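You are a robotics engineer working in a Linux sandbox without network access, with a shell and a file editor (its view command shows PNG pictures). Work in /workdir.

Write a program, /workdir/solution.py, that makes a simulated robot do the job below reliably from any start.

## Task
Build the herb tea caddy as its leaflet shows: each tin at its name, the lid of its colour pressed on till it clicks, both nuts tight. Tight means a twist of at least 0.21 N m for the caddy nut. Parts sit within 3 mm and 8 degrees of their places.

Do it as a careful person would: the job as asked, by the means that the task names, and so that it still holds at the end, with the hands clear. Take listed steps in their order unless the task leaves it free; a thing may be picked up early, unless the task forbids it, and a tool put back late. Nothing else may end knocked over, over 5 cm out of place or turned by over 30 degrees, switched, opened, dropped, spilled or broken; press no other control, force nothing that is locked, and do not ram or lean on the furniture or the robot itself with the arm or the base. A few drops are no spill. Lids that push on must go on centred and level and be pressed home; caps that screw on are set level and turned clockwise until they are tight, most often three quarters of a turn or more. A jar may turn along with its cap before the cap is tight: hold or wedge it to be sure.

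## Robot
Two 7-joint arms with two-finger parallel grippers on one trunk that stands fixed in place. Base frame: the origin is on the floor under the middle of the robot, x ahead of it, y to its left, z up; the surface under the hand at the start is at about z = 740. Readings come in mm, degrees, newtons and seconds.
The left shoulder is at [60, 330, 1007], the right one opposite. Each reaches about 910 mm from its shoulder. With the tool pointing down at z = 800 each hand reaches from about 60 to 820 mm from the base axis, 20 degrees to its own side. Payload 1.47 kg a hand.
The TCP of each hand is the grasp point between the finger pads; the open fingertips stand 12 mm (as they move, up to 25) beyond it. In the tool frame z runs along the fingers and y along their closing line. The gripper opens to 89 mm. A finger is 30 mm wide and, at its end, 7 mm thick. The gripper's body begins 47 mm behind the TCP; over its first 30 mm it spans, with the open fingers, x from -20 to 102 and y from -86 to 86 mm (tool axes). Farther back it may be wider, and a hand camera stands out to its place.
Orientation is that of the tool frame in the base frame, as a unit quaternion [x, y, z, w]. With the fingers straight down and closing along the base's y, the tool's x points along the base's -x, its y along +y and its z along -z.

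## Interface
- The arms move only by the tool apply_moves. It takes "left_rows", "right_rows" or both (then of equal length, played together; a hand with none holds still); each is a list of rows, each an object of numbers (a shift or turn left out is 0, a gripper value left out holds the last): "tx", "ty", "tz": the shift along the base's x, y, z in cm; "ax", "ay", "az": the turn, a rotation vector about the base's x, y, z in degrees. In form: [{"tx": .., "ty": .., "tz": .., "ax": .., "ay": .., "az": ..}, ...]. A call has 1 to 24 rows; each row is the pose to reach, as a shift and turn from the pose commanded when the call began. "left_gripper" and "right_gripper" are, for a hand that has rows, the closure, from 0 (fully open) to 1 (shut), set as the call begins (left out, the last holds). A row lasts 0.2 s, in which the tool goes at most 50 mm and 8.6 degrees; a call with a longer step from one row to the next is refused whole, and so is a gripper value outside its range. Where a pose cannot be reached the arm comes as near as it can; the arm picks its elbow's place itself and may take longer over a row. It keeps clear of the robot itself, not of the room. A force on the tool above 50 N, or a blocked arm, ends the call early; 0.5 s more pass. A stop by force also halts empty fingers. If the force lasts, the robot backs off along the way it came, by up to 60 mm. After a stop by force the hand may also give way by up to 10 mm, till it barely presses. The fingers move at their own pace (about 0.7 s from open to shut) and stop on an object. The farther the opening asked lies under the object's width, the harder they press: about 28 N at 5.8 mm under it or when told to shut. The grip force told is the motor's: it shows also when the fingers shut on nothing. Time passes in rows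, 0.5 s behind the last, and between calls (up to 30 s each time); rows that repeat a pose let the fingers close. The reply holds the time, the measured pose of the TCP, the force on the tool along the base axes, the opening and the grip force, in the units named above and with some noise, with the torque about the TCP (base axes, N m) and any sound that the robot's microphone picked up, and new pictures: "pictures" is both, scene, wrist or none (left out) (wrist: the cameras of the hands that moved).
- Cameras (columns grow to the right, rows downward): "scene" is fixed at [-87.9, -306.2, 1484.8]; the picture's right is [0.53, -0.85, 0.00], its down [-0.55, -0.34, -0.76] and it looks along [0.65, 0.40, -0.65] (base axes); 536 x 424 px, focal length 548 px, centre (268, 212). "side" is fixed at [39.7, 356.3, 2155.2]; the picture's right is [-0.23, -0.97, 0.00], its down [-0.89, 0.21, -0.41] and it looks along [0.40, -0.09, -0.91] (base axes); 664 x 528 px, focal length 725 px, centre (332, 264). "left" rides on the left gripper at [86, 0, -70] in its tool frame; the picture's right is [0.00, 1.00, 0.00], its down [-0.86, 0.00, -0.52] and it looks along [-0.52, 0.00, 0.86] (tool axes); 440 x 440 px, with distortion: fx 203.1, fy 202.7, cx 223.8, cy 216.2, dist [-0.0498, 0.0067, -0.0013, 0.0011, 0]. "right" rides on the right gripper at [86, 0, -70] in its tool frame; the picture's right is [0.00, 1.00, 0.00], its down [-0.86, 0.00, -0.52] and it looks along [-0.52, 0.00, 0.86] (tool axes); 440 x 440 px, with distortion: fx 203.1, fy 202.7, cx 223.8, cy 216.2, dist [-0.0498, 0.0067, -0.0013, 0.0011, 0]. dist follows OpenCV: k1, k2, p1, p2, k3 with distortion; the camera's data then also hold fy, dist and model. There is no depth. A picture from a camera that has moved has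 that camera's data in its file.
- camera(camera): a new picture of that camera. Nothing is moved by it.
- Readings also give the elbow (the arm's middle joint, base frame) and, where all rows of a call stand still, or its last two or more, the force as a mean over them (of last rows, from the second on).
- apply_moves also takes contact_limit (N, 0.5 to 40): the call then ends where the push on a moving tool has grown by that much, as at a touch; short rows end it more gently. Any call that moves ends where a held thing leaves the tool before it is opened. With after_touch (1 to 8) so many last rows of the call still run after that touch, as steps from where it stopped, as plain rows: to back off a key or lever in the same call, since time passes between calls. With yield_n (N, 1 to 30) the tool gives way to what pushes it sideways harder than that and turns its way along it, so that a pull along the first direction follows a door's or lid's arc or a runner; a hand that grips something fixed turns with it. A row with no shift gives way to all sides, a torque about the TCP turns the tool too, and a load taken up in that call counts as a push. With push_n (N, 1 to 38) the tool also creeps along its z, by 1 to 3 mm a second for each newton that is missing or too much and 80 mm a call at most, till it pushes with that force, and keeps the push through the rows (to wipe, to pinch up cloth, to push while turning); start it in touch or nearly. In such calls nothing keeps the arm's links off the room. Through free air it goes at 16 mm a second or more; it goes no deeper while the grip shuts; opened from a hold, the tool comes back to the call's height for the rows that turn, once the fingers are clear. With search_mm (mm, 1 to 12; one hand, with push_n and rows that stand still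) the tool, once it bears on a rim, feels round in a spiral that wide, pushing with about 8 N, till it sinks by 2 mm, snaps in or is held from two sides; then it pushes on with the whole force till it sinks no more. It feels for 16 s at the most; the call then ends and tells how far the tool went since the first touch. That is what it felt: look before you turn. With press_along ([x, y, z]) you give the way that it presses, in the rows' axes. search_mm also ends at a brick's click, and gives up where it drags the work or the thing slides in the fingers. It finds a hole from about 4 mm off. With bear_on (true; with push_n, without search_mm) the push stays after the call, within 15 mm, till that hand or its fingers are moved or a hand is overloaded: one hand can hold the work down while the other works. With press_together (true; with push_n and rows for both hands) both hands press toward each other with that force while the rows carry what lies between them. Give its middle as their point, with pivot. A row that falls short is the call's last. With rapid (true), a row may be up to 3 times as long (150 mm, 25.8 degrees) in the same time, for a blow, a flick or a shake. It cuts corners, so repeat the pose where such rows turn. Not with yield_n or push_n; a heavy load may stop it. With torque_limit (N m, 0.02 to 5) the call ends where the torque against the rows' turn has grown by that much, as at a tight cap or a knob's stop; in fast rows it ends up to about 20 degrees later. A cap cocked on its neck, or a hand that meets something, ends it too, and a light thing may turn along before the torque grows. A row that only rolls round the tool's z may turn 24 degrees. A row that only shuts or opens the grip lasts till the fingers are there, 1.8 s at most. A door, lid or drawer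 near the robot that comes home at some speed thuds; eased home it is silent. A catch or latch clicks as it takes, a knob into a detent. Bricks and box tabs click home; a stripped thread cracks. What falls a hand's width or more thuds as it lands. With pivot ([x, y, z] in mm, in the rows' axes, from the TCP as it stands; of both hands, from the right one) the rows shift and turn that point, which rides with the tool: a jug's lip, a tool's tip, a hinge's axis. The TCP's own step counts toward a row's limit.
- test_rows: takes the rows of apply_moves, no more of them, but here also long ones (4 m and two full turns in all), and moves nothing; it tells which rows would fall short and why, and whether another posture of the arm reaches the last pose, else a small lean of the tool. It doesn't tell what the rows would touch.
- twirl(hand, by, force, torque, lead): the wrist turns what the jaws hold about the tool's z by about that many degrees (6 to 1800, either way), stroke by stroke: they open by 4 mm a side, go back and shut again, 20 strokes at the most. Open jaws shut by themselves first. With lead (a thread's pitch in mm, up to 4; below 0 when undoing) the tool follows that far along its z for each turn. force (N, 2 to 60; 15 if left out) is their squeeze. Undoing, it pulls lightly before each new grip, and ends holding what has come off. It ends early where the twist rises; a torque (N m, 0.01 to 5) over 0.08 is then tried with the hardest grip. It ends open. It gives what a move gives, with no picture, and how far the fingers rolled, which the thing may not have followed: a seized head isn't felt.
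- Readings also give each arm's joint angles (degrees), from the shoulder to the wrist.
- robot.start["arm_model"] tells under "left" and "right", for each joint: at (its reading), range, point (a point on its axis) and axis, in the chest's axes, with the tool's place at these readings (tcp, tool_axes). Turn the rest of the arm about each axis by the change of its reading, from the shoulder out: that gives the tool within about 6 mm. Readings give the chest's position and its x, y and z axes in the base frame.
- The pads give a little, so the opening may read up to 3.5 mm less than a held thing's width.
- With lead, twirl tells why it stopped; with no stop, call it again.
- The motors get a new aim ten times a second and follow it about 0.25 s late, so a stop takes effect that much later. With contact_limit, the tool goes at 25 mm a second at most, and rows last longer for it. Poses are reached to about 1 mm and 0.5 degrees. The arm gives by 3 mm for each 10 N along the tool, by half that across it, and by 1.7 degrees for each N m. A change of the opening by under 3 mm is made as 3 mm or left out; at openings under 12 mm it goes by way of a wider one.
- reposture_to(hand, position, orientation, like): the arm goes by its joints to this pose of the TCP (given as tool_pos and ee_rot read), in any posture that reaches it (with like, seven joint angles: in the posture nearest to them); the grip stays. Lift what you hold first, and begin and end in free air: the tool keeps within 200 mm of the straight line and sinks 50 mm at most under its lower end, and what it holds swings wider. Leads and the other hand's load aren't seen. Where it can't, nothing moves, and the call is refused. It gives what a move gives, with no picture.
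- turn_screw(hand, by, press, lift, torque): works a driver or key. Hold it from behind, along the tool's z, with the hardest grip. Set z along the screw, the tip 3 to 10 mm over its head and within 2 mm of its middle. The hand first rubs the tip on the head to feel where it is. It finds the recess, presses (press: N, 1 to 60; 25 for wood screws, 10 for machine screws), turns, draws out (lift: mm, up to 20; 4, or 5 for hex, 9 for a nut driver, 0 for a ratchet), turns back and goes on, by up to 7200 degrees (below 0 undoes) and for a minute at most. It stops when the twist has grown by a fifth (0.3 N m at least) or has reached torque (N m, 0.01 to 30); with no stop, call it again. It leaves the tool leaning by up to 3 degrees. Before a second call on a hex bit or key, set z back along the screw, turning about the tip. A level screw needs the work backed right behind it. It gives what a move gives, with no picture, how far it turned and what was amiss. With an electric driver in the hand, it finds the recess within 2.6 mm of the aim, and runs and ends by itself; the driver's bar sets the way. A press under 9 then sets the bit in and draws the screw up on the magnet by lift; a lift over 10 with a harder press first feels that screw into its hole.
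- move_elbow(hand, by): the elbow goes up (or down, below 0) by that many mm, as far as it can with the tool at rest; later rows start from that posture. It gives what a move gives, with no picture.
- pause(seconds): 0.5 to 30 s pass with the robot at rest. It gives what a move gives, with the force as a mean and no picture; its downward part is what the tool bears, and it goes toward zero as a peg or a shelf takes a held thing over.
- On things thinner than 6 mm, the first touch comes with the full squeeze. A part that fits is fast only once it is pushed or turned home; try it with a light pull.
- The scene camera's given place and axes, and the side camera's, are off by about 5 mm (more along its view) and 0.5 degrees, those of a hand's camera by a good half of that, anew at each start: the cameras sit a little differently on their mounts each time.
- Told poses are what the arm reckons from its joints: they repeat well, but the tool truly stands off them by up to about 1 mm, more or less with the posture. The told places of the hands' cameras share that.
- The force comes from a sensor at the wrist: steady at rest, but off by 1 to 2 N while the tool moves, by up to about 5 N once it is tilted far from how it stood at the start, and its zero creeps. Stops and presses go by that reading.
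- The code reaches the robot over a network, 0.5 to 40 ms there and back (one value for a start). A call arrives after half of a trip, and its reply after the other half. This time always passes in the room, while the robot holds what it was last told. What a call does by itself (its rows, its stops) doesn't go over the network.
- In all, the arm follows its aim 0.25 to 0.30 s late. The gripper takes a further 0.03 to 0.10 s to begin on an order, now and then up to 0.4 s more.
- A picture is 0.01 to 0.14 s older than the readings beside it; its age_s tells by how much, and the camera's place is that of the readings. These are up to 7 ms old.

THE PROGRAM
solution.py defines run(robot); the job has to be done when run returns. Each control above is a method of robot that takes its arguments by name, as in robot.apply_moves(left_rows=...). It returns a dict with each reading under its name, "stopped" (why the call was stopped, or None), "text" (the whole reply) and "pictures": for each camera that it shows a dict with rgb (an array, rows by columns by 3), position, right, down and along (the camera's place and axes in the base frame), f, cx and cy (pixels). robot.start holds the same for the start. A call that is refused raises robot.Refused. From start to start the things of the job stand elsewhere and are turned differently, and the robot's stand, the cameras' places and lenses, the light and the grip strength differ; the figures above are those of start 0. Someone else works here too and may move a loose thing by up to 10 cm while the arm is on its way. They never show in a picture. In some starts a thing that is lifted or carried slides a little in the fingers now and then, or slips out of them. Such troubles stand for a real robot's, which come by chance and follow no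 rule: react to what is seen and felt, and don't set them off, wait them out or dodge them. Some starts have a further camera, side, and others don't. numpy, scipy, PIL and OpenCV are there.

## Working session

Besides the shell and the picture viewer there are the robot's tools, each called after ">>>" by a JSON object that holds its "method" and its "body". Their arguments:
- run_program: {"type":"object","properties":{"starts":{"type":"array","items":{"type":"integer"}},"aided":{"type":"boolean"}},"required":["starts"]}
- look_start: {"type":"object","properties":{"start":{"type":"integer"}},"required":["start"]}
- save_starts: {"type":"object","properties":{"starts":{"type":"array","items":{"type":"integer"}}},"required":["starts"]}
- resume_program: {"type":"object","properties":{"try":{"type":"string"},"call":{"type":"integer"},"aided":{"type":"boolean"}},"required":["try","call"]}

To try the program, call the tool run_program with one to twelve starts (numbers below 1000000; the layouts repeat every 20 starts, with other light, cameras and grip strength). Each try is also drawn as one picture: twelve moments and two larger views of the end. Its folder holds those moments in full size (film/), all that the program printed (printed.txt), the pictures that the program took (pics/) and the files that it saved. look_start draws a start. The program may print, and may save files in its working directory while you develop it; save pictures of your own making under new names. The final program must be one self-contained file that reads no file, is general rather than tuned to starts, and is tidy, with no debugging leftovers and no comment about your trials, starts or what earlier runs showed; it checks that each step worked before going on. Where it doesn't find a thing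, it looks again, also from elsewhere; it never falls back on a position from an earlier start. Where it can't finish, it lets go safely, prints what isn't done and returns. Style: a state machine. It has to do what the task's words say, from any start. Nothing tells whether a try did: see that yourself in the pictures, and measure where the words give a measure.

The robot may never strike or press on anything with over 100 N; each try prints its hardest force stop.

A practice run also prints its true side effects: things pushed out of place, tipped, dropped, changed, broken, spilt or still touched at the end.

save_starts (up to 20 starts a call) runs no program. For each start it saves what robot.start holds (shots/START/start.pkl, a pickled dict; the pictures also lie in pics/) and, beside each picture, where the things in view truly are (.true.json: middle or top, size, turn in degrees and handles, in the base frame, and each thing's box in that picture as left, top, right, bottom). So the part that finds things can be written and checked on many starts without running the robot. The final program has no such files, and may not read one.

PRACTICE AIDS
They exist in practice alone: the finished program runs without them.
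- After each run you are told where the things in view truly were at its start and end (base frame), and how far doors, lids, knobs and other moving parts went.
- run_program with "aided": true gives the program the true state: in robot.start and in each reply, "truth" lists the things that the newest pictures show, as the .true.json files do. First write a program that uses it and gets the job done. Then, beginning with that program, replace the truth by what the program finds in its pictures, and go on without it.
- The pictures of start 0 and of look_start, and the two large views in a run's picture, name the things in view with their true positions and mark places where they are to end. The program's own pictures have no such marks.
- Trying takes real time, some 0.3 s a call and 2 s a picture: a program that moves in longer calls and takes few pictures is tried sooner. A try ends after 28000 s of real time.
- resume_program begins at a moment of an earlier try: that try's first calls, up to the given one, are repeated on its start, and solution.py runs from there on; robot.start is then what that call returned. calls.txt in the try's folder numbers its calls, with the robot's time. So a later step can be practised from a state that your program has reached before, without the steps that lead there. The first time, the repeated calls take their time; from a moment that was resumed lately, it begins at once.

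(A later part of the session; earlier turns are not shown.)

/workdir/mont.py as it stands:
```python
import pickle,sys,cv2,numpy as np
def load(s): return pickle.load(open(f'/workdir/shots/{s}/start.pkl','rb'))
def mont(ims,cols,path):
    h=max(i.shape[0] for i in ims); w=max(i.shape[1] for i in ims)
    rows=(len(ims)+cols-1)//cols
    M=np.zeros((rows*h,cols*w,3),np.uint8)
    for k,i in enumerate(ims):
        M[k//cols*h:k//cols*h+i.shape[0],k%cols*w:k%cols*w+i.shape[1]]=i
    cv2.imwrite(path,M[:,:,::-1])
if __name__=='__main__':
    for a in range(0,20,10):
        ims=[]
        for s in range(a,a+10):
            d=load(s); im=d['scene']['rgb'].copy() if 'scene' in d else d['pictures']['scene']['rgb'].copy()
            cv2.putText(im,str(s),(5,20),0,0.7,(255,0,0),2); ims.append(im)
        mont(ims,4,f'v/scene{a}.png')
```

View /workdir/v/a.png

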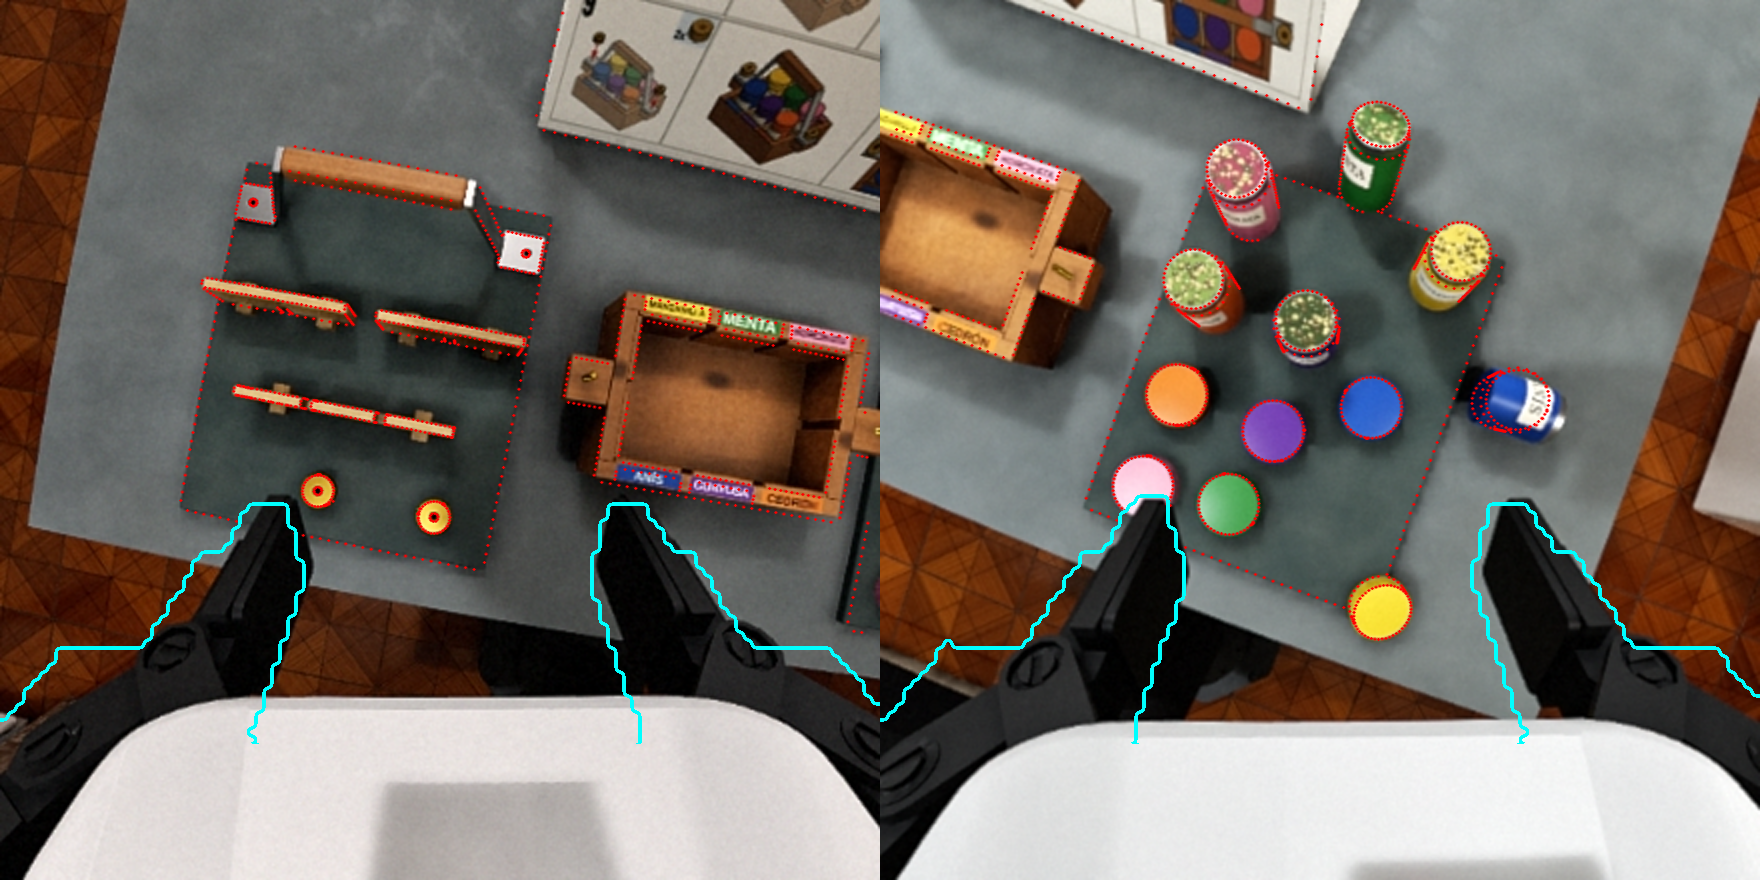

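```bash
cd /workdir && ls -la . src dev && cat src/p1_base.py src/p2_shapes.py
```

```text
.:
total 116
drwxr-xr-x  9 agent agent  4096 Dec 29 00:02 .
drwxr-xr-x 22 root  root   4096 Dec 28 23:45 ..
-rw-r--r--  1 agent agent   605 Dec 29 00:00 cal0.pkl
drwxr-xr-x  2 agent agent  4096 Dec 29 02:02 dev
-rw-r--r--  1 agent agent  4353 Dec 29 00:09 geo.py
-rw-r--r--  1 agent agent   740 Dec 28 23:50 mont.py
drwxr-xr-x  2 agent agent  4096 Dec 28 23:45 pics
drwxr-xr-x 28 agent agent  4096 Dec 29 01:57 runs
-rw-r--r--  1 agent agent   521 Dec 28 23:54 sh.py
drwxr-xr-x 22 agent agent  4096 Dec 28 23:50 shots
-rw-r--r--  1 agent agent  7303 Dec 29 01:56 solution.py
drwxr-xr-x  2 agent agent  4096 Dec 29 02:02 src
drwxr-xr-x  3 agent agent  4096 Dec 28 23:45 start0
-rw-r--r--  1 agent agent 51371 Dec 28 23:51 truth.pkl
drwxr-xr-x  2 agent agent  4096 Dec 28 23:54 v

dev:
total 104
drwxr-xr-x 2 agent agent 4096 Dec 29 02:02 .
drwxr-xr-x 9 agent agent 4096 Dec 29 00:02 ..
-rw-r--r-- 1 agent agent 1367 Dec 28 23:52 e1.py
-rw-r--r-- 1 agent agent  708 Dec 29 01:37 e10.py
-rw-r--r-- 1 agent agent  693 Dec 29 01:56 e11.py
-rw-r--r-- 1 agent agent 1368 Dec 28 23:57 e2.py
-rw-r--r-- 1 agent agent 1599 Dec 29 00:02 e3.py
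-rw-r--r-- 1 agent agent  921 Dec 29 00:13 e4.py
-rw-r--r-- 1 agent agent 1831 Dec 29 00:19 e5.py
-rw-r--r-- 1 agent agent 1278 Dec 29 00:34 e6.py
-rw-r--r-- 1 agent agent  924 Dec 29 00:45 e7.py
-rw-r--r-- 1 agent agent  795 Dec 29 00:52 e8.py
-rw-r--r-- 1 agent agent  768 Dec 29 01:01 e9.py
-rw-r--r-- 1 agent agent  568 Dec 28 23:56 m1.py
-rw-r--r-- 1 agent agent  510 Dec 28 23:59 m2.py
-rw-r--r-- 1 agent agent 1678 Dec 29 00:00 m3.py
-rw-r--r-- 1 agent agent  938 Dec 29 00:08 m4.py
-rw-r--r-- 1 agent agent 1807 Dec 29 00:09 m5.py
-rw-r--r-- 1 agent agent 2121 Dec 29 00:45 m6.py
-rw-r--r-- 1 agent agent 1279 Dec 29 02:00 m7.py
-rw-r--r-- 1 agent agent  760 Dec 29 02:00 m8.py
-rw-r--r-- 1 agent agent 1556 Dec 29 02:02 off.py
-rw-r--r-- 1 agent agent 1462 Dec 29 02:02 t1.py
-rw-r--r-- 1 agent agent 4227 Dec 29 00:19 xarm.py
-rw-r--r-- 1 agent agent 2274 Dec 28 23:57 xlib.py

src:
total 40
drwxr-xr-x 2 agent agent  4096 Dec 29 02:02 .
drwxr-xr-x 9 agent agent  4096 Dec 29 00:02 ..
-rw-r--r-- 1 agent agent  2383 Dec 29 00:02 p1_base.py
-rw-r--r-- 1 agent agent 11107 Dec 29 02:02 p2_shapes.py
-rw-r--r-- 1 agent agent 14884 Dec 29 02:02 p3_vision.py
import math

import cv2
import numpy as np
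from scipy.spatial.transform import Rotation

UP = np.array([0.0, 0.0, 1.0])
FULL_GAP = 88.8


def unit(v):
    v = np.asarray(v, float)
    return v / np.maximum(np.linalg.norm(v, axis=-1, keepdims=True), 1e-9)


def norm(v):
    return float(np.linalg.norm(v))


def rot(vector):
    """Rotation matrix of a rotation vector in degrees."""
    return cv2.Rodrigues(np.radians(np.asarray(vector, float)))[0]


def rotvec(matrix):
    return Rotation.from_matrix(matrix).as_rotvec(degrees=True)


def spin(degrees):
    return rot(UP * degrees)


def angle(a, b):
    return math.degrees(math.acos(np.clip(unit(a) @ unit(b), -1.0, 1.0)))


def wrap(degrees, period=360.0):
    return (degrees + period / 2) % period - period / 2


def heading(v):
    return math.degrees(math.atan2(v[1], v[0]))


def swing(a, b):
    """The shortest rotation that takes direction a to direction b."""
    axis = np.cross(a, b)
    if norm(axis) < 1e-9:
        axis = np.cross(a, [1.0, 0.3, 0.1])
    return rot(unit(axis) * angle(a, b))


class Pose:
    """A rigid frame: place p and axes R (as columns)."""

    def __init__(self, p=(0, 0, 0), R=None):
        self.p = np.array(p, float)
        self.R = np.eye(3) if R is None else np.array(R, float)

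    def __matmul__(self, other):
        return Pose(self.p + self.R @ other.p, self.R @ other.R)

    def inverse(self):
        return Pose(-self.p @ self.R, self.R.T)

    def out(self, points):
        return np.asarray(points, float) @ self.R.T + self.p

    def into(self, points):
        return (np.asarray(points, float) - self.p) @ self.R

    def shifted(self, shift):
        return Pose(self.p + shift, self.R)

    def turned(self, matrix, about=None):
        about = self.p if about is None else about
        return Pose(about + matrix @ (self.p - about), matrix @ self.R)

    @property
    def x(self):
        return self.R[:, 0]

    @property
    def y(self):
        return self.R[:, 1]

    @property
    def z(self):
        return self.R[:, 2]


def downward(yaw):
    """Tool axes with the fingers down and the camera looking toward the heading yaw."""
    return spin(yaw) @ np.diag([-1.0, 1.0, -1.0])


def tip_length(gap):
    """How far the fingertips stand beyond the TCP at this opening."""
    return math.sqrt(55.0 ** 2 - (35.5 - (FULL_GAP - gap) / 2) ** 2) - 30.0


# ---------------------------------------------------------------- shapes

class Solid:
    """A block given by its half sizes or, with round=True, a drum about its z."""

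    def __init__(self, centre, half, round=False, turn=(0, 0, 0)):
        self.pose = Pose(centre, rot(turn))
        self.half = np.array(half, float)
        self.round = round

    def distance(self, points):
        q = np.abs(self.pose.into(points))
        if self.round:
            q = np.stack([np.hypot(q[..., 0], q[..., 1]), q[..., 2]], -1) - self.half[1:]
        else:
            q = q - self.half
        return np.linalg.norm(np.maximum(q, 0), axis=-1) + np.minimum(q.max(-1), 0)

    def hides(self, eye, points, margin):
        """Whether the solid, grown by margin, lies between the eye and each point."""
        start = self.pose.into(eye)
        ray = self.pose.into(points) - start + 1e-9
        half = np.maximum(self.half + margin, 0.01)
        one, two = (-half - start) / ray, (half - start) / ray
        enter, leave = np.minimum(one, two).max(-1), np.maximum(one, two).min(-1)
        if self.round:
            a, b = (ray[:, :2] ** 2).sum(-1), ray[:, :2] @ start[:2]
            root = np.sqrt(np.maximum(b * b - a * (start[:2] @ start[:2] - half[0] ** 2), 0))
            enter, leave = np.maximum(enter, (-b - root) / a), np.minimum(leave, (-b + root) / a)
        return (enter < leave) & (enter < 1) & (leave > 0)

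    def skin(self, spacing):
        """Points spread over the surface."""
        steps = [np.linspace(-h, h, max(2, math.ceil(2 * h / spacing) + 1)) for h in self.half]
        grid = np.stack(np.meshgrid(*steps), -1).reshape(-1, 3)
        grid = grid[(np.abs(grid) > self.half - 1e-6).any(1)]
        if self.round:
            grid[:, :2] = unit(grid[:, :2]) * np.abs(grid[:, :2]).max(1, keepdims=True)
        return self.pose.out(grid)


def block(x, y, z):
    """A block from its three spans; a single number stands for a span about zero."""
    spans = np.array([(-s, s) if np.isscalar(s) else s for s in (x, y, z)], float)
    return Solid(spans.mean(1), np.abs(spans[:, 1] - spans[:, 0]) / 2)


def drum(radius, low, high, x=0.0):
    return Solid((x, 0, (low + high) / 2), (radius, radius, (high - low) / 2), round=True)


def line(a, b, spacing=5.0):
    """Edge marks along a line: rows of point, direction and whether it is a bright streak."""
    a, b = np.array(a, float), np.array(b, float)
    count = max(2, round(norm(b - a) / spacing))
    shares = (np.arange(count)[:, None] + 1) / (count + 1)
    return np.hstack([a + (b - a) * shares, np.tile(unit(b - a), (count, 1)), 0 * shares])


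def ring(radius, z, count=32, x=0.0, streak=False):
    a = np.arange(count) * 2 * math.pi / count
    cos, sin = np.cos(a), np.sin(a)
    return np.stack([x + radius * cos, radius * sin, z + 0 * a, -sin, cos, 0 * a, streak + 0 * a], 1)


def rectangle(x, y, z, spacing=5.0):
    corners = [(x[0], y[0], z), (x[1], y[0], z), (x[1], y[1], z), (x[0], y[1], z)]
    return np.vstack([line(corners[i - 1], corners[i], spacing) for i in range(4)])


SIGNS = (-1, 1)
UPRIGHT, ON_END, ON_SIDE = (0, 0, 0), (0, 90, 0), (90, 0, 0)


class Shape:
    """A kind of thing, with its origin in the middle of its top and its z up.

    solids give its bulk, marks its visible edges and paint its colours. rests lists the ways it
    may lie, each as a turn, the period of its looks about the vertical and how far it may lean.
    """

    def __init__(self, solids, marks, paint, rests, width=None):
        self.solids, self.paint, self.rests, self.width = solids, paint, rests, width
        self.marks = np.vstack(marks)
        corners = np.vstack([s.skin(1000) for s in solids])
        self.radius = float(np.linalg.norm(corners, axis=1).max())
        self.skin = np.vstack([s.skin(max(6, self.radius / 12)) for s in solids])
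        self.height = -float(corners[:, 2].min())
        self.round = solids[0].round
        self.spots = [(colour, s.skin(max(5, s.half.max() / 5))) for colour, s in paint]

    def edges(self, eye):
        """The marks, and the outlines that its drums show to this eye."""
        found = [self.marks]
        for s in self.solids if self.round else ():
            radius, far = s.half[0], max(norm(eye[:2]), s.half[0] + 0.1)
            for sign in SIGNS:
                way = spin(heading(eye) + sign * math.degrees(math.acos(radius / far)))[:, 0]
                foot = s.pose.p + way * radius
                found.append(line(foot - UP * s.half[2], foot + UP * s.half[2], 4.0))
        return np.vstack(found)


CELLS = {"pink": (60, 30), "green": (0, 30), "yellow": (-60, 30),
         "orange": (60, -30), "purple": (0, -30), "blue": (-60, -30)}
BOX_DEPTH = 37.0
STUD_X, STUD_TOP = 122.3, 20.0
FOOT_TOP = 7.0


def box_shape():
    solids = [block(102, 74, (-49, -BOX_DEPTH))]
    marks, paint = [], [("wood", block(102, 74, (-20, 0)))]
    for s in SIGNS:
        lug = block((s * 102, s * 136), 17.5, (-16, 0))
        solids += [block(102, (s * 56, s * 74), (-49, 0)), block((s * 86, s * 102), 74, (-49, 0)),
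                   lug, drum(3, 0, STUD_TOP, s * STUD_X)]
        paint.append(("wood", lug))
        marks += [line((-102, s * 74, 0), (102, s * 74, 0), 7),
                  line((s * 136, -17.5, 0), (s * 136, 17.5, 0))]
        for t in SIGNS:
            marks += [line((s * 102, t * 20, 0), (s * 102, t * 74, 0)),
                      line((s * 86, t * 5, 0), (s * 86, t * 56, 0)),
                      line((s * 103, t * 17.5, 0), (s * 136, t * 17.5, 0))]
    for colour, (x, y) in CELLS.items():
        near, far = math.copysign(61, y), math.copysign(73, y)
        paint.append((colour, block((x - 24, x + 24), (near + y / 20, far - y / 20), (0, 1.2))))
        marks.append(line((x - 26, math.copysign(56, y), 0), (x + 26, math.copysign(56, y), 0)))
        if colour != "orange":
            marks.append(line((x - 26, near, 1.2), (x + 26, near, 1.2), 7))
            marks += [line((x + s * 26, near, 1.2), (x + s * 26, far, 1.2), 4) for s in SIGNS]
    return Shape(solids, marks, paint, [(UPRIGHT, 360, 0)])


def divider_shape(half, top_slots):
    body = block(half, 4, (-36.5, 0))
    cuts = [-half] + [x + s * 4.3 for x in top_slots for s in SIGNS] + [half]
    marks = [rectangle(span, (-4, 4), 0, 4) for span in zip(cuts[::2], cuts[1::2])]
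    for s in SIGNS:
        marks.append(line((-half, s * 4, -36.5), (half, s * 4, -36.5), 8))
        marks += [line((t * half, s * 4, -36.5), (t * half, s * 4, 0)) for t in SIGNS]
        marks += [line((x, s * 4, -18), (x, s * 4, 0)) for x in cuts[1:-1]]
        if not top_slots:
            marks += [line((t * 4.3, s * 4, -36.5), (t * 4.3, s * 4, -18)) for t in SIGNS]
    return Shape([body], marks, [("pale", body)], [(UPRIGHT, 180, 0), (ON_SIDE, 360, 0)], 8.0)


def tin_shape(colour):
    body, neck = drum(23, -60, -8), drum(21.4, -8, 0)
    marks = [ring(20.5, -0.3, 40, streak=True), ring(23, -60), ring(23, -8.5, 24)]
    paint = [(colour, body), ("tinted", drum(18, -1, 0))]
    return Shape([body, neck], marks, paint, [(UPRIGHT, 0, 15), (ON_END, 360, 0)], 45.8)


def lid_shape(colour):
    body = drum(24.4, -14, 0)
    marks = [ring(24.0, -0.3, 48), ring(24.4, -14)]
    return Shape([body], marks, [(colour, body)], [(UPRIGHT, 0, 15)], 49.0)


def nut_shape():
    body = drum(13.8, -14, 0)
    marks = [ring(13.4, -0.3), ring(13.8, -14, 20), ring(3.4, 0, 10)]
    return Shape([body], marks, [("brass", body)], [(UPRIGHT, 0, 0), (ON_END, 180, 0)], 27.3)


def handle_shape():
    grip, foot = block(66, 9, (-14, 0)), -76.0
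    solids, marks = [grip], []
    for s in SIGNS:
        solids += [block((s * 100, s * 136), 16, (-82, foot)),
                   Solid((s * 85, 0, -39), (2, 8.6, 40), turn=(0, -s * 21.3, 0))]
        marks += [rectangle((s * 100, s * 136), (-16, 16), foot, 4),
                  ring(3.3, foot, 10, s * STUD_X),
                  line((s * 72, -8.6, -2), (s * 72, 8.6, -2), 4)]
        marks += [line((-64, s * 9, z), (64, s * 9, z), 7) for z in (-1.5, -12.5)]
        marks += [line((s * 101, t * 8.6, foot), (s * 72.5, t * 8.6, -3), 7) for t in SIGNS]
    return Shape(solids, marks, [("wood", grip)], [(UPRIGHT, 180, 0)], 18.0)


def leaflet_shape():
    """A card that leans back, toward its x. Its origin is the middle of its lower edge."""
    card = Pose(R=rot((0, 30, 0)))

    def patch(y, z, half):
        return Solid(card.out((0, y, z)), half, turn=(0, 30, 0))

    corners = card.out([(0, -212, 0), (0, 212, 0), (0, 212, 302), (0, -212, 302)])
    pictures = [(152, 35, 28), (25, 40, 38), (-127, 40, 44)]
    pictures += [(y, 118, 32) for y in (152, 51, -51, -152)]
    solids = [Solid(card.out((2, 0, 151)), (2, 212, 151), turn=(0, 30, 0)),
              block((20, 150), 208, (-5, 20))]
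    marks = [line(corners[i - 1], corners[i], 10) for i in range(4)]
    paint = [("tinted", patch(y, z, (6, half, 12))) for y, z, half in pictures]
    return Shape(solids, marks, paint, [(UPRIGHT, 360, 0)])


def mat_shape(x, y):
    body = block(x, y, (-9, 0))
    return Shape([body], [rectangle((-x, x), (-y, y), 0, 8)], [("mat", body)], [(UPRIGHT, 180, 0)])


def stands_shape(half):
    """The small blocks between which a divider stands at first."""
    solids = [block((x - 8, x + 8), 13, (-36.5, -23)) for x in (-0.64 * half, 0.64 * half)]
    return Shape(solids, [np.zeros((0, 7))], [], [])


def gripper_solids(gap):
    """The hand in the tool's frame, from the fingertips to the wrist."""
    tip, side = tip_length(gap), gap / 2
    solids = []
    for s in SIGNS:
        solids += [block(15, (s * side, s * (side + 7)), (tip - 18, tip)),
                   block(15, (s * side, s * (side + 11)), (tip - 43, tip - 18)),
                   block(17, (s * side, s * (side + 24)), (tip - 62, tip - 43)),
                   block(20, (0, s * (side + 42)), (-85, min(-40, tip - 62)))]
    return solids + [block((-30, 36), 54, (-170, -47)), drum(52, -300, -170),
                     block((36, 104), 20, (-112, -64))]


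class Thing:
    def __init__(self, name, shape, pose=None):
        self.name, self.shape, self.pose = name, shape, pose

    def at(self, pose):
        return Thing(self.name, self.shape, pose)

    def distance(self, points):
        local = self.pose.into(points)
        return np.min([s.distance(local) for s in self.shape.solids], axis=0)

    def hides(self, eye, points, margin):
        hidden = np.zeros(len(points), bool)
        rays, toward = unit(points - eye), self.pose.p - eye
        near = np.linalg.norm(toward - rays * (rays @ toward)[:, None], axis=1) < self.shape.radius + 5
        if near.any():
            eye, local = self.pose.into(eye), self.pose.into(points[near])
            hidden[near] = np.any([s.hides(eye, local, margin) for s in self.shape.solids], axis=0)
        return hidden

    @property
    def skin(self):
        return self.pose.out(self.shape.skin)

    @property
    def middle(self):
        return self.pose.p - self.pose.z * self.shape.height / 2

    @property
    def tilt(self):
        return angle(self.pose.z, UP)
```

```bash
cd /workdir && cat src/p3_vision.py dev/off.py dev/t1.py
```

```text
# ---------------------------------------------------------------- pictures

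# Middle hue, half range of hues, least and greatest saturation.
COLOURS = {"pink": (335, 24, 0.13, 0.85), "green": (128, 30, 0.33, 1.1),
           "yellow": (54, 11, 0.42, 1.1), "orange": (24, 14, 0.50, 1.1),
           "purple": (270, 22, 0.28, 1.1), "blue": (221, 19, 0.36, 1.1),
           "wood": (25, 14, 0.33, 1.1), "pale": (40, 12, 0.20, 0.80),
           "brass": (48, 16, 0.25, 1.1), "tinted": (0, 360, 0.27, 1.1),
           "mat": (160, 55, 0.07, 0.36), "plain": (0, 360, -1.0, 0.30)}
BODY_ROW = 372


def ramp(value, width):
    return np.clip(0.5 + value / width, 0, 1)


def sample(image, pixels, method=cv2.INTER_LINEAR):
    grid = np.asarray(pixels, np.float32)
    return cv2.remap(image, grid if grid.ndim == 3 else grid[:, None], None, method)


class Camera:
    """A hand camera: its lens, its place on the tool and its colour balance."""

    def __init__(self, picture, tool):
        axes = np.array([picture["right"], picture["down"], picture["along"]], float).T
        self.mount = tool.inverse() @ Pose(picture["position"], Rotation.from_matrix(axes).as_matrix())
        self.focal = np.array([picture["f"], picture.get("fy", picture["f"])])
        self.centre = np.array([picture["cx"], picture["cy"]])
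        self.dist = np.array(picture.get("dist", [0] * 5), float)
        self.rows, self.columns = picture["rgb"].shape[:2]
        grid = np.stack(np.meshgrid(np.arange(0, self.columns, 4), np.arange(0, self.rows, 4)), -1)
        flat = cv2.undistortPoints((grid.reshape(-1, 1, 2) + 1.5 - self.centre) / self.focal,
                                   np.eye(3), self.dist)[:, 0]
        self.rays = np.column_stack([flat, np.ones(len(flat))])
        self.balance = np.ones(3, np.float32)

    def take_balance(self, pictures):
        """Make the brighter of the greyish surfaces in these pictures neutral."""
        pixels = np.vstack([cv2.blur(p, (5, 5))[:BODY_ROW:3, ::3].reshape(-1, 3) for p in pictures])
        top, low = pixels.max(1).astype(float), pixels.min(1)
        grey = (top - low < 0.25 * top) & (top > 50) & (top < 240)
        if grey.sum() > 200:
            pixels = pixels[grey & (top >= np.median(top[grey]))].astype(np.float32)
            self.balance = 1 / np.median(pixels / pixels.mean(1, keepdims=True), axis=0)

    def project(self, local):
        depth = local[..., 2]
        x, y = (local[..., i] / np.maximum(depth, 1.0) for i in (0, 1))
        k1, k2, p1, p2, k3 = self.dist
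        r = np.minimum(x * x + y * y, 9.0)
        bent = np.stack([x * k + 2 * p1 * x * y + p2 * (r + 2 * x * x),
                         y * k + p1 * (r + 2 * y * y) + 2 * p2 * x * y], -1)
        return np.where(depth[..., None] > 15, np.clip(bent * self.focal + self.centre, -99, 999), -99)


class View:
    """A picture of a hand camera with the tool's pose and opening. Without rgb it is only planned."""

    def __init__(self, camera, tool, gap, rgb=None):
        self.camera, self.tool, self.rgb = camera, tool, rgb
        self.fingers = gripper_solids(gap)[:8]
        self.maps = {}
        if rgb is not None:
            self.image = cv2.GaussianBlur(rgb.astype(np.float32), (0, 0), 0.7)

    @property
    def pose(self):
        return self.tool @ self.camera.mount

    def project(self, points):
        return self.camera.project(self.pose.into(points))

    def colour(self, name):
        """How much each pixel has this colour, from 0 to 1."""
        if "hsv" not in self.maps:
            smooth = cv2.GaussianBlur(self.image, (0, 0), 0.7) * self.camera.balance
            self.maps["hsv"] = cv2.split(cv2.cvtColor(smooth + 3, cv2.COLOR_RGB2HSV))
        if name not in self.maps:
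            hue, saturation, value = self.maps["hsv"]
            middle, half, least, most = COLOURS[name]
            self.maps[name] = (ramp(half - np.abs(wrap(hue - middle)), 8) * ramp(value - 24, 12)
                               * ramp(saturation - least, 0.08) * ramp(most - saturation, 0.08))
        return self.maps[name]

    def hidden(self, points, things, margin=2.0):
        eye = self.pose.p
        local, lens = self.tool.into(points), self.camera.mount.p
        return np.any([s.hides(lens, local, 0.8) for s in self.fingers]
                      + [t.hides(eye, points, margin) for t in things], axis=0)

    def shows(self, points, thing, others):
        """Which of these points of the thing can be seen."""
        u = self.project(points)
        seen = (u > 5).all(1) & (u[:, 0] < self.camera.columns - 6) & (u[:, 1] < BODY_ROW)
        if seen.any():
            inside = points[seen]
            ahead = inside + unit(self.pose.p - inside) * 1.5
            seen[seen] = ~(thing.hides(self.pose.p, inside, -0.6) | self.hidden(ahead, others, 0.0)
                           | self.hidden(ahead + unit(self.pose.p - inside) * 8, others))
        return seen

    def open_pixels(self, things):
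        """1 where the picture shows neither the hand nor any of the things."""
        camera = self.camera
        clear = ~self.hidden(self.pose.out(camera.rays * 2000), things, 1.0)
        clear = clear.reshape(-1, math.ceil(camera.columns / 4)).astype(np.float32)
        clear = cv2.resize(clear, (camera.columns, camera.rows))
        clear[BODY_ROW:] = 0
        return clear

    def edges(self, marks, reach):
        """Look across each mark for the edge, up to reach pixels off.

        Gives the pixels found, the directions across the marks and where an edge was there.
        """
        u = self.project(marks[:, :3])
        along = unit(self.project(marks[:, :3] + marks[:, 3:6] * 0.5) - u)
        across = along[:, ::-1] * [-1, 1]
        steps = np.arange(-reach - 2.5, reach + 2.51, 0.25)
        grid = u[:, None] + steps[:, None] * across[:, None]
        profile = sum(sample(self.image, grid + k * along[:, None], cv2.INTER_CUBIC)
                      for k in (-1.2, 0, 1.2)) / 3
        white = profile.min(2)
        strength = np.where(marks[:, 6:] > 0, white[:, 8:-8] - (white[:, :-16] + white[:, 16:]) / 2,
                            np.linalg.norm(profile[:, 10:-6] - profile[:, 6:-10], axis=2))
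        left, middle, right = strength[:, :-2], strength[:, 1:-1], strength[:, 2:]
        offsets = steps[9:-9]
        merit = np.where((middle >= left) & (middle > right), middle, 0)
        best = np.argmax(merit * np.exp(-0.8 * (offsets / reach) ** 2), axis=1)
        a, b, c = (v[np.arange(len(best)), best] for v in (left, middle, right))
        offset = offsets[best] + np.clip(0.125 * (a - c) / (a - 2 * b + c - 1e-6), -0.2, 0.2)
        return u + offset[:, None] * across, across, merit[np.arange(len(best)), best] > 6


# ---------------------------------------------------------------- fitting shapes to pictures

# How far a pose may be off: three shifts in mm, then three turns in degrees.
FLAT = (20, 20, 4, 0.2, 0.2, 10)
LOOSE = (20, 20, 10, 10, 10, 10)
COARSE, FINE = (6, 4, 3, 2, 1.5), (3, 2, 1.5, 1.5)


def visible_marks(thing, view, others):
    marks = thing.shape.edges(thing.pose.into(view.pose.p))
    marks = np.hstack([thing.pose.out(marks[:, :3]), marks[:, 3:6] @ thing.pose.R.T, marks[:, 6:]])
    return marks[view.shows(marks[:, :3], thing, others)]


def fit(things, views, others, slack, reaches=FINE, axes=np.eye(3), camera=None):
    """Move the things, within the slack along these axes, till their edges match the views.

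    With camera, that camera's place on its tool is adjusted along with them.
    """
    count = 6 * len(things)
    spread = np.array(list(slack) * len(things) + ([3, 3, 3, 0.5, 0.5, 0.5] if camera else []), float)
    moved = np.zeros(len(spread))
    for reach in reaches:
        slopes, misses = [], []
        for k, thing in enumerate(things):
            rest = list(others) + things[:k] + things[k + 1:]
            for view in views:
                marks = visible_marks(thing, view, rest)
                if len(marks) < 4:
                    continue
                found, across, good = view.edges(marks, reach)
                points, found, across = marks[good, :3], found[good], across[good]
                now = view.project(points)
                pull = np.stack([((view.project(points + d * 0.1) - now) * across).sum(1) * 10
                                 for d in np.eye(3)], 1)
                slope = np.zeros((len(points), len(spread)))
                turn = np.radians(np.cross(points - thing.pose.p, pull))
                slope[:, 6 * k:6 * k + 6] = np.hstack([pull @ axes, turn @ axes])
                if view.camera is camera:
                    eye = view.pose
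                    turn = np.radians(np.cross(points - eye.p, pull))
                    slope[:, count:] = -np.hstack([pull @ eye.R, turn @ eye.R])
                slopes.append(slope)
                misses.append(((found - now) * across).sum(1))
        if not slopes:
            return
        slope, miss, step = np.vstack(slopes), np.concatenate(misses), 0 * moved
        for scale in (reach, reach / 2, reach / 4, reach / 4):
            weighted = slope.T / (1 + ((miss - slope @ step) / scale) ** 2) / max(1, reach / 2) ** 2
            step = np.linalg.solve(weighted @ slope + np.diag(spread ** -2),
                                   weighted @ miss - moved / spread ** 2)
        moved += step
        for thing, part in zip(things, step.reshape(-1, 6)):
            thing.pose = thing.pose.turned(rot(axes @ part[3:])).shifted(axes @ part[:3])
        if camera:
            camera.mount = camera.mount @ Pose(step[-6:-3], rot(step[-3:]))


def evidence(thing, views, others):
    """The share of its edges and of its colours that show where the thing is thought to be."""
    hits = marks_seen = 0
    spots = {}
    for view in views:
        marks = visible_marks(thing, view, others)
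        if len(marks) < 4:
            continue
        found, _, good = view.edges(marks, 2.5)
        hits += (good & (np.linalg.norm(found - view.project(marks[:, :3]), axis=1) < 1.0)).sum()
        marks_seen += len(marks)
        for colour, points in thing.shape.spots:
            points = thing.pose.out(points)
            points = points[view.shows(points, thing, others)]
            if len(points):
                spots.setdefault(colour, []).append(sample(view.colour(colour), view.project(points)))
    shares = [np.vstack(values).mean() for values in spots.values()]
    return hits / (marks_seen + 8), math.prod(shares) ** (1 / len(shares)) if shares else 0.0


def merit(thing, views, others):
    edges, colours = evidence(thing, views, others)
    return edges * min(1.0, colours / 0.6)


class Survey:
    """Views laid over each other on level planes, to find things by outline and colour."""

    CELL = 3.0

    def __init__(self, views, known, low, high):
        self.views, self.known = views, known
        self.open = [view.open_pixels(known) for view in views]
        self.free = [view.open_pixels([]) for view in views]
        self.ground = np.stack(np.meshgrid(*(np.arange(a, b, self.CELL) for a, b in zip(low, high))), -1)
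        self.pixels, self.planes = {}, {}

    def plane(self, colour, z):
        """How much of the colour the views show at this height, and how many of them look there."""
        z = round(z / 3) * 3
        if z not in self.pixels:
            points = np.dstack([self.ground, np.full(self.ground.shape[:2], z)])
            self.pixels[z] = [view.project(points).astype(np.float32) for view in self.views]
        if (colour, z) not in self.planes:
            total = looks = 0
            for view, clear, free, u in zip(self.views, self.open, self.free, self.pixels[z]):
                total = total + sample(view.colour(colour) * clear, u)
                looks = looks + sample(0.7 * clear + 0.3 * free, u)
            self.planes[colour, z] = total / (looks + 0.3)
        return self.planes[colour, z]

    def match(self, shape, lie):
        """For each place on the ground, how well the shape fits there when it lies so."""
        cells = math.ceil((shape.radius + 12) / self.CELL)
        steps = np.arange(-cells, cells + 1) * self.CELL
        patch = np.stack(np.meshgrid(steps, steps, [0.0]), -1)[:, :, 0]
        cues = {}
        for colour, solid in shape.paint:
            cues.setdefault((colour, round(lie.out(solid.pose.p)[2])), []).append(solid)
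        total = 0
        for (colour, z), solids in cues.items():
            gap = np.min([s.distance(lie.into(patch + UP * z)) for s in solids], axis=0)
            inside, halo = gap < 0.3, (gap > 3) & (gap < 11)
            kernel = (inside / max(inside.sum(), 1) - halo / halo.sum()).astype(np.float32)
            total = total + cv2.filter2D(self.plane(colour, z), -1, kernel, borderType=cv2.BORDER_CONSTANT)
        return total / len(cues)

    def guesses(self, shape, rest, floor, count):
        """The likeliest poses of the shape in one of its ways to lie."""
        turn, period, _ = rest
        lift = floor - (shape.skin @ rot(turn).T)[:, 2].min()
        step = min(20.0, 600 / shape.radius)
        lies = [Pose(UP * lift, spin(yaw) @ rot(turn))
                for yaw in np.linspace(0, period, max(1, round(period / step)), endpoint=False)]
        scores = np.array([self.match(shape, lie) for lie in lies])
        for _ in range(count):
            k, row, column = np.unravel_index(np.argmax(scores), scores.shape)
            if scores[k, row, column] < 0.08:
                return
            place = self.ground[row, column]
            yield scores[k, row, column], lies[k].shifted([*place, 0])
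            scores[:, np.linalg.norm(self.ground - place, axis=2) < 0.8 * shape.radius] = 0

    def find(self, thing, floor, count=2):
        """The best pose for the thing on a floor of about that height, and its merit."""
        guesses = [(score, pose, rest[2]) for rest in thing.shape.rests
                   for score, pose in self.guesses(thing.shape, rest, floor, count)]
        best = (0.0, None)
        for score, pose, lean in guesses:
            if score < 0.6 * max(g[0] for g in guesses):
                continue
            views = [v for v in self.views if len(visible_marks(thing.at(pose), v, self.known)) > 12]
            starts = [pose]
            if lean:
                starts += [pose.turned(rot(spin(a)[:, 0] * lean)) for a in range(0, 360, 90)]
            elif thing.shape.round and abs(pose.z[2]) < 0.5:
                starts.append(pose.turned(spin(180), thing.at(pose).middle))
            for start in starts:
                trial = thing.at(start)
                fit([trial], views, self.known, LOOSE if thing.shape.width else FLAT, COARSE)
                best = max(best, (merit(trial, views, self.known), trial.pose), key=lambda b: b[0])
        return best
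import pickle,sys,time,glob,numpy as np
sys.path.insert(0,'/workdir')
from mont import mont
for f in sorted(glob.glob('/workdir/src/p[1-5]_*.py')): exec(compile(open(f).read(),f,'exec'))
np.set_printoptions(suppress=True,precision=1,linewidth=170)
TRUTH=pickle.load(open('/workdir/truth.pkl','rb'))
NAMES={'herb caddy box':'box','long divider':'long divider','cross divider':'cross divider','chamomile tin':'yellow tin','mint tin':'green tin','horchata tin':'pink tin','aniseed tin':'blue tin','guayusa tin':'purple tin','verbena tin':'orange tin','caddy handle':'handle'}
def myname(n): return NAMES.get(n,n.replace('tin lid','lid'))
def loadviews(run):
    S=pickle.load(open(f'/workdir/runs/{run}/shots.pkl','rb')); cams={}; V=[]
    for p in S:
        if 'tool' not in p: continue
        T=Pose(*p['tool'])
        if p['cam'] not in cams: cams[p['cam']]=Camera(p,T); cams[p['cam']].take_balance([q['rgb'] for q in S if q['cam']==p['cam']]); cams[p['cam']].name=p['cam']
        v=View(cams[p['cam']],T,p['gap'],p['rgb']); v.tag=p['tag']; V.append(v)
    return V,cams
def overlay(v,things,sc=2,others=None,fingers=False):
    im=cv2.resize(v.rgb,None,fx=sc,fy=sc,interpolation=cv2.INTER_CUBIC)
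    for t in things:
        m=visible_marks(t,v,[o for o in (things if others is None else others) if o is not t])
        for u in (v.project(m[:,:3])+.5)*sc-.5: cv2.circle(im,(int(u[0]*16),int(u[1]*16)),14,(255,0,0),-1,cv2.LINE_AA,4)
    if fingers:
        c=cv2.resize(v.open_pixels([]),None,fx=sc,fy=sc); im[(c>.3)&(c<.7)]=(0,255,255)
    return im
exec(open('/workdir/dev/off.py').read())
def one(s,show=False):
    V,cams=loadviews(glob.glob(f'/workdir/runs/01[67]_start{s}')[0].split('/')[-1])
    L=[('box',box_shape()),('leaflet',leaflet_shape())]+[(c+' lid',lid_shape(c)) for c in CELLS]+[(c+' tin',tin_shape(c)) for c in CELLS]+[('handle',handle_shape()),('long divider',divider_shape(89.5,(-30,30)))]+[('cross divider',divider_shape(59.5,()))]*2+[('nut',nut_shape())]*2+[('mat',mat_shape(160,139)),('mat',mat_shape(158,128))]
    known=[]; out=[]; t0=time.time()
    for n,sh in L:
        t1=time.time(); S=Survey(V,known,(330,-520),(1000,830)); t=Thing(n,sh); m,t.pose=S.find(t,740 if n in('box','leaflet','mat') else 746)
        if t.pose is None: out.append(f'{n}: NONE'); continue
        e,c=evidence(t,V,known); known.append(t)
        T=[q for q in TRUTH[s] if myname(q['name'])==n]; err=''
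        if T:
            q=min(T,key=lambda q:norm(q['centre']-t.middle)); err='d%.0f t%.0f'%(norm(q['centre']-t.middle-(UP*10 if n=='box' else 0)),t.tilt-q['tilt'])
        else: err=str(np.round(t.pose.p).astype(int))+'%.0f/%.0f'%(heading(t.pose.x),t.tilt)
        out.append(f'{n}: {e:.2f} {c:.2f} {err} ({time.time()-t1:.0f}s)')
    print(s,'%.0fs'%(time.time()-t0),' | '.join(out),flush=True)
    if show: mont([overlay(V[i],known,fingers=True) for i in show],2,'/workdir/v/a.png')
if __name__=='__main__':
    A=[int(a) for a in sys.argv[1:]]
    for s in A: one(s,(2,8) if len(A)==1 else False)
```

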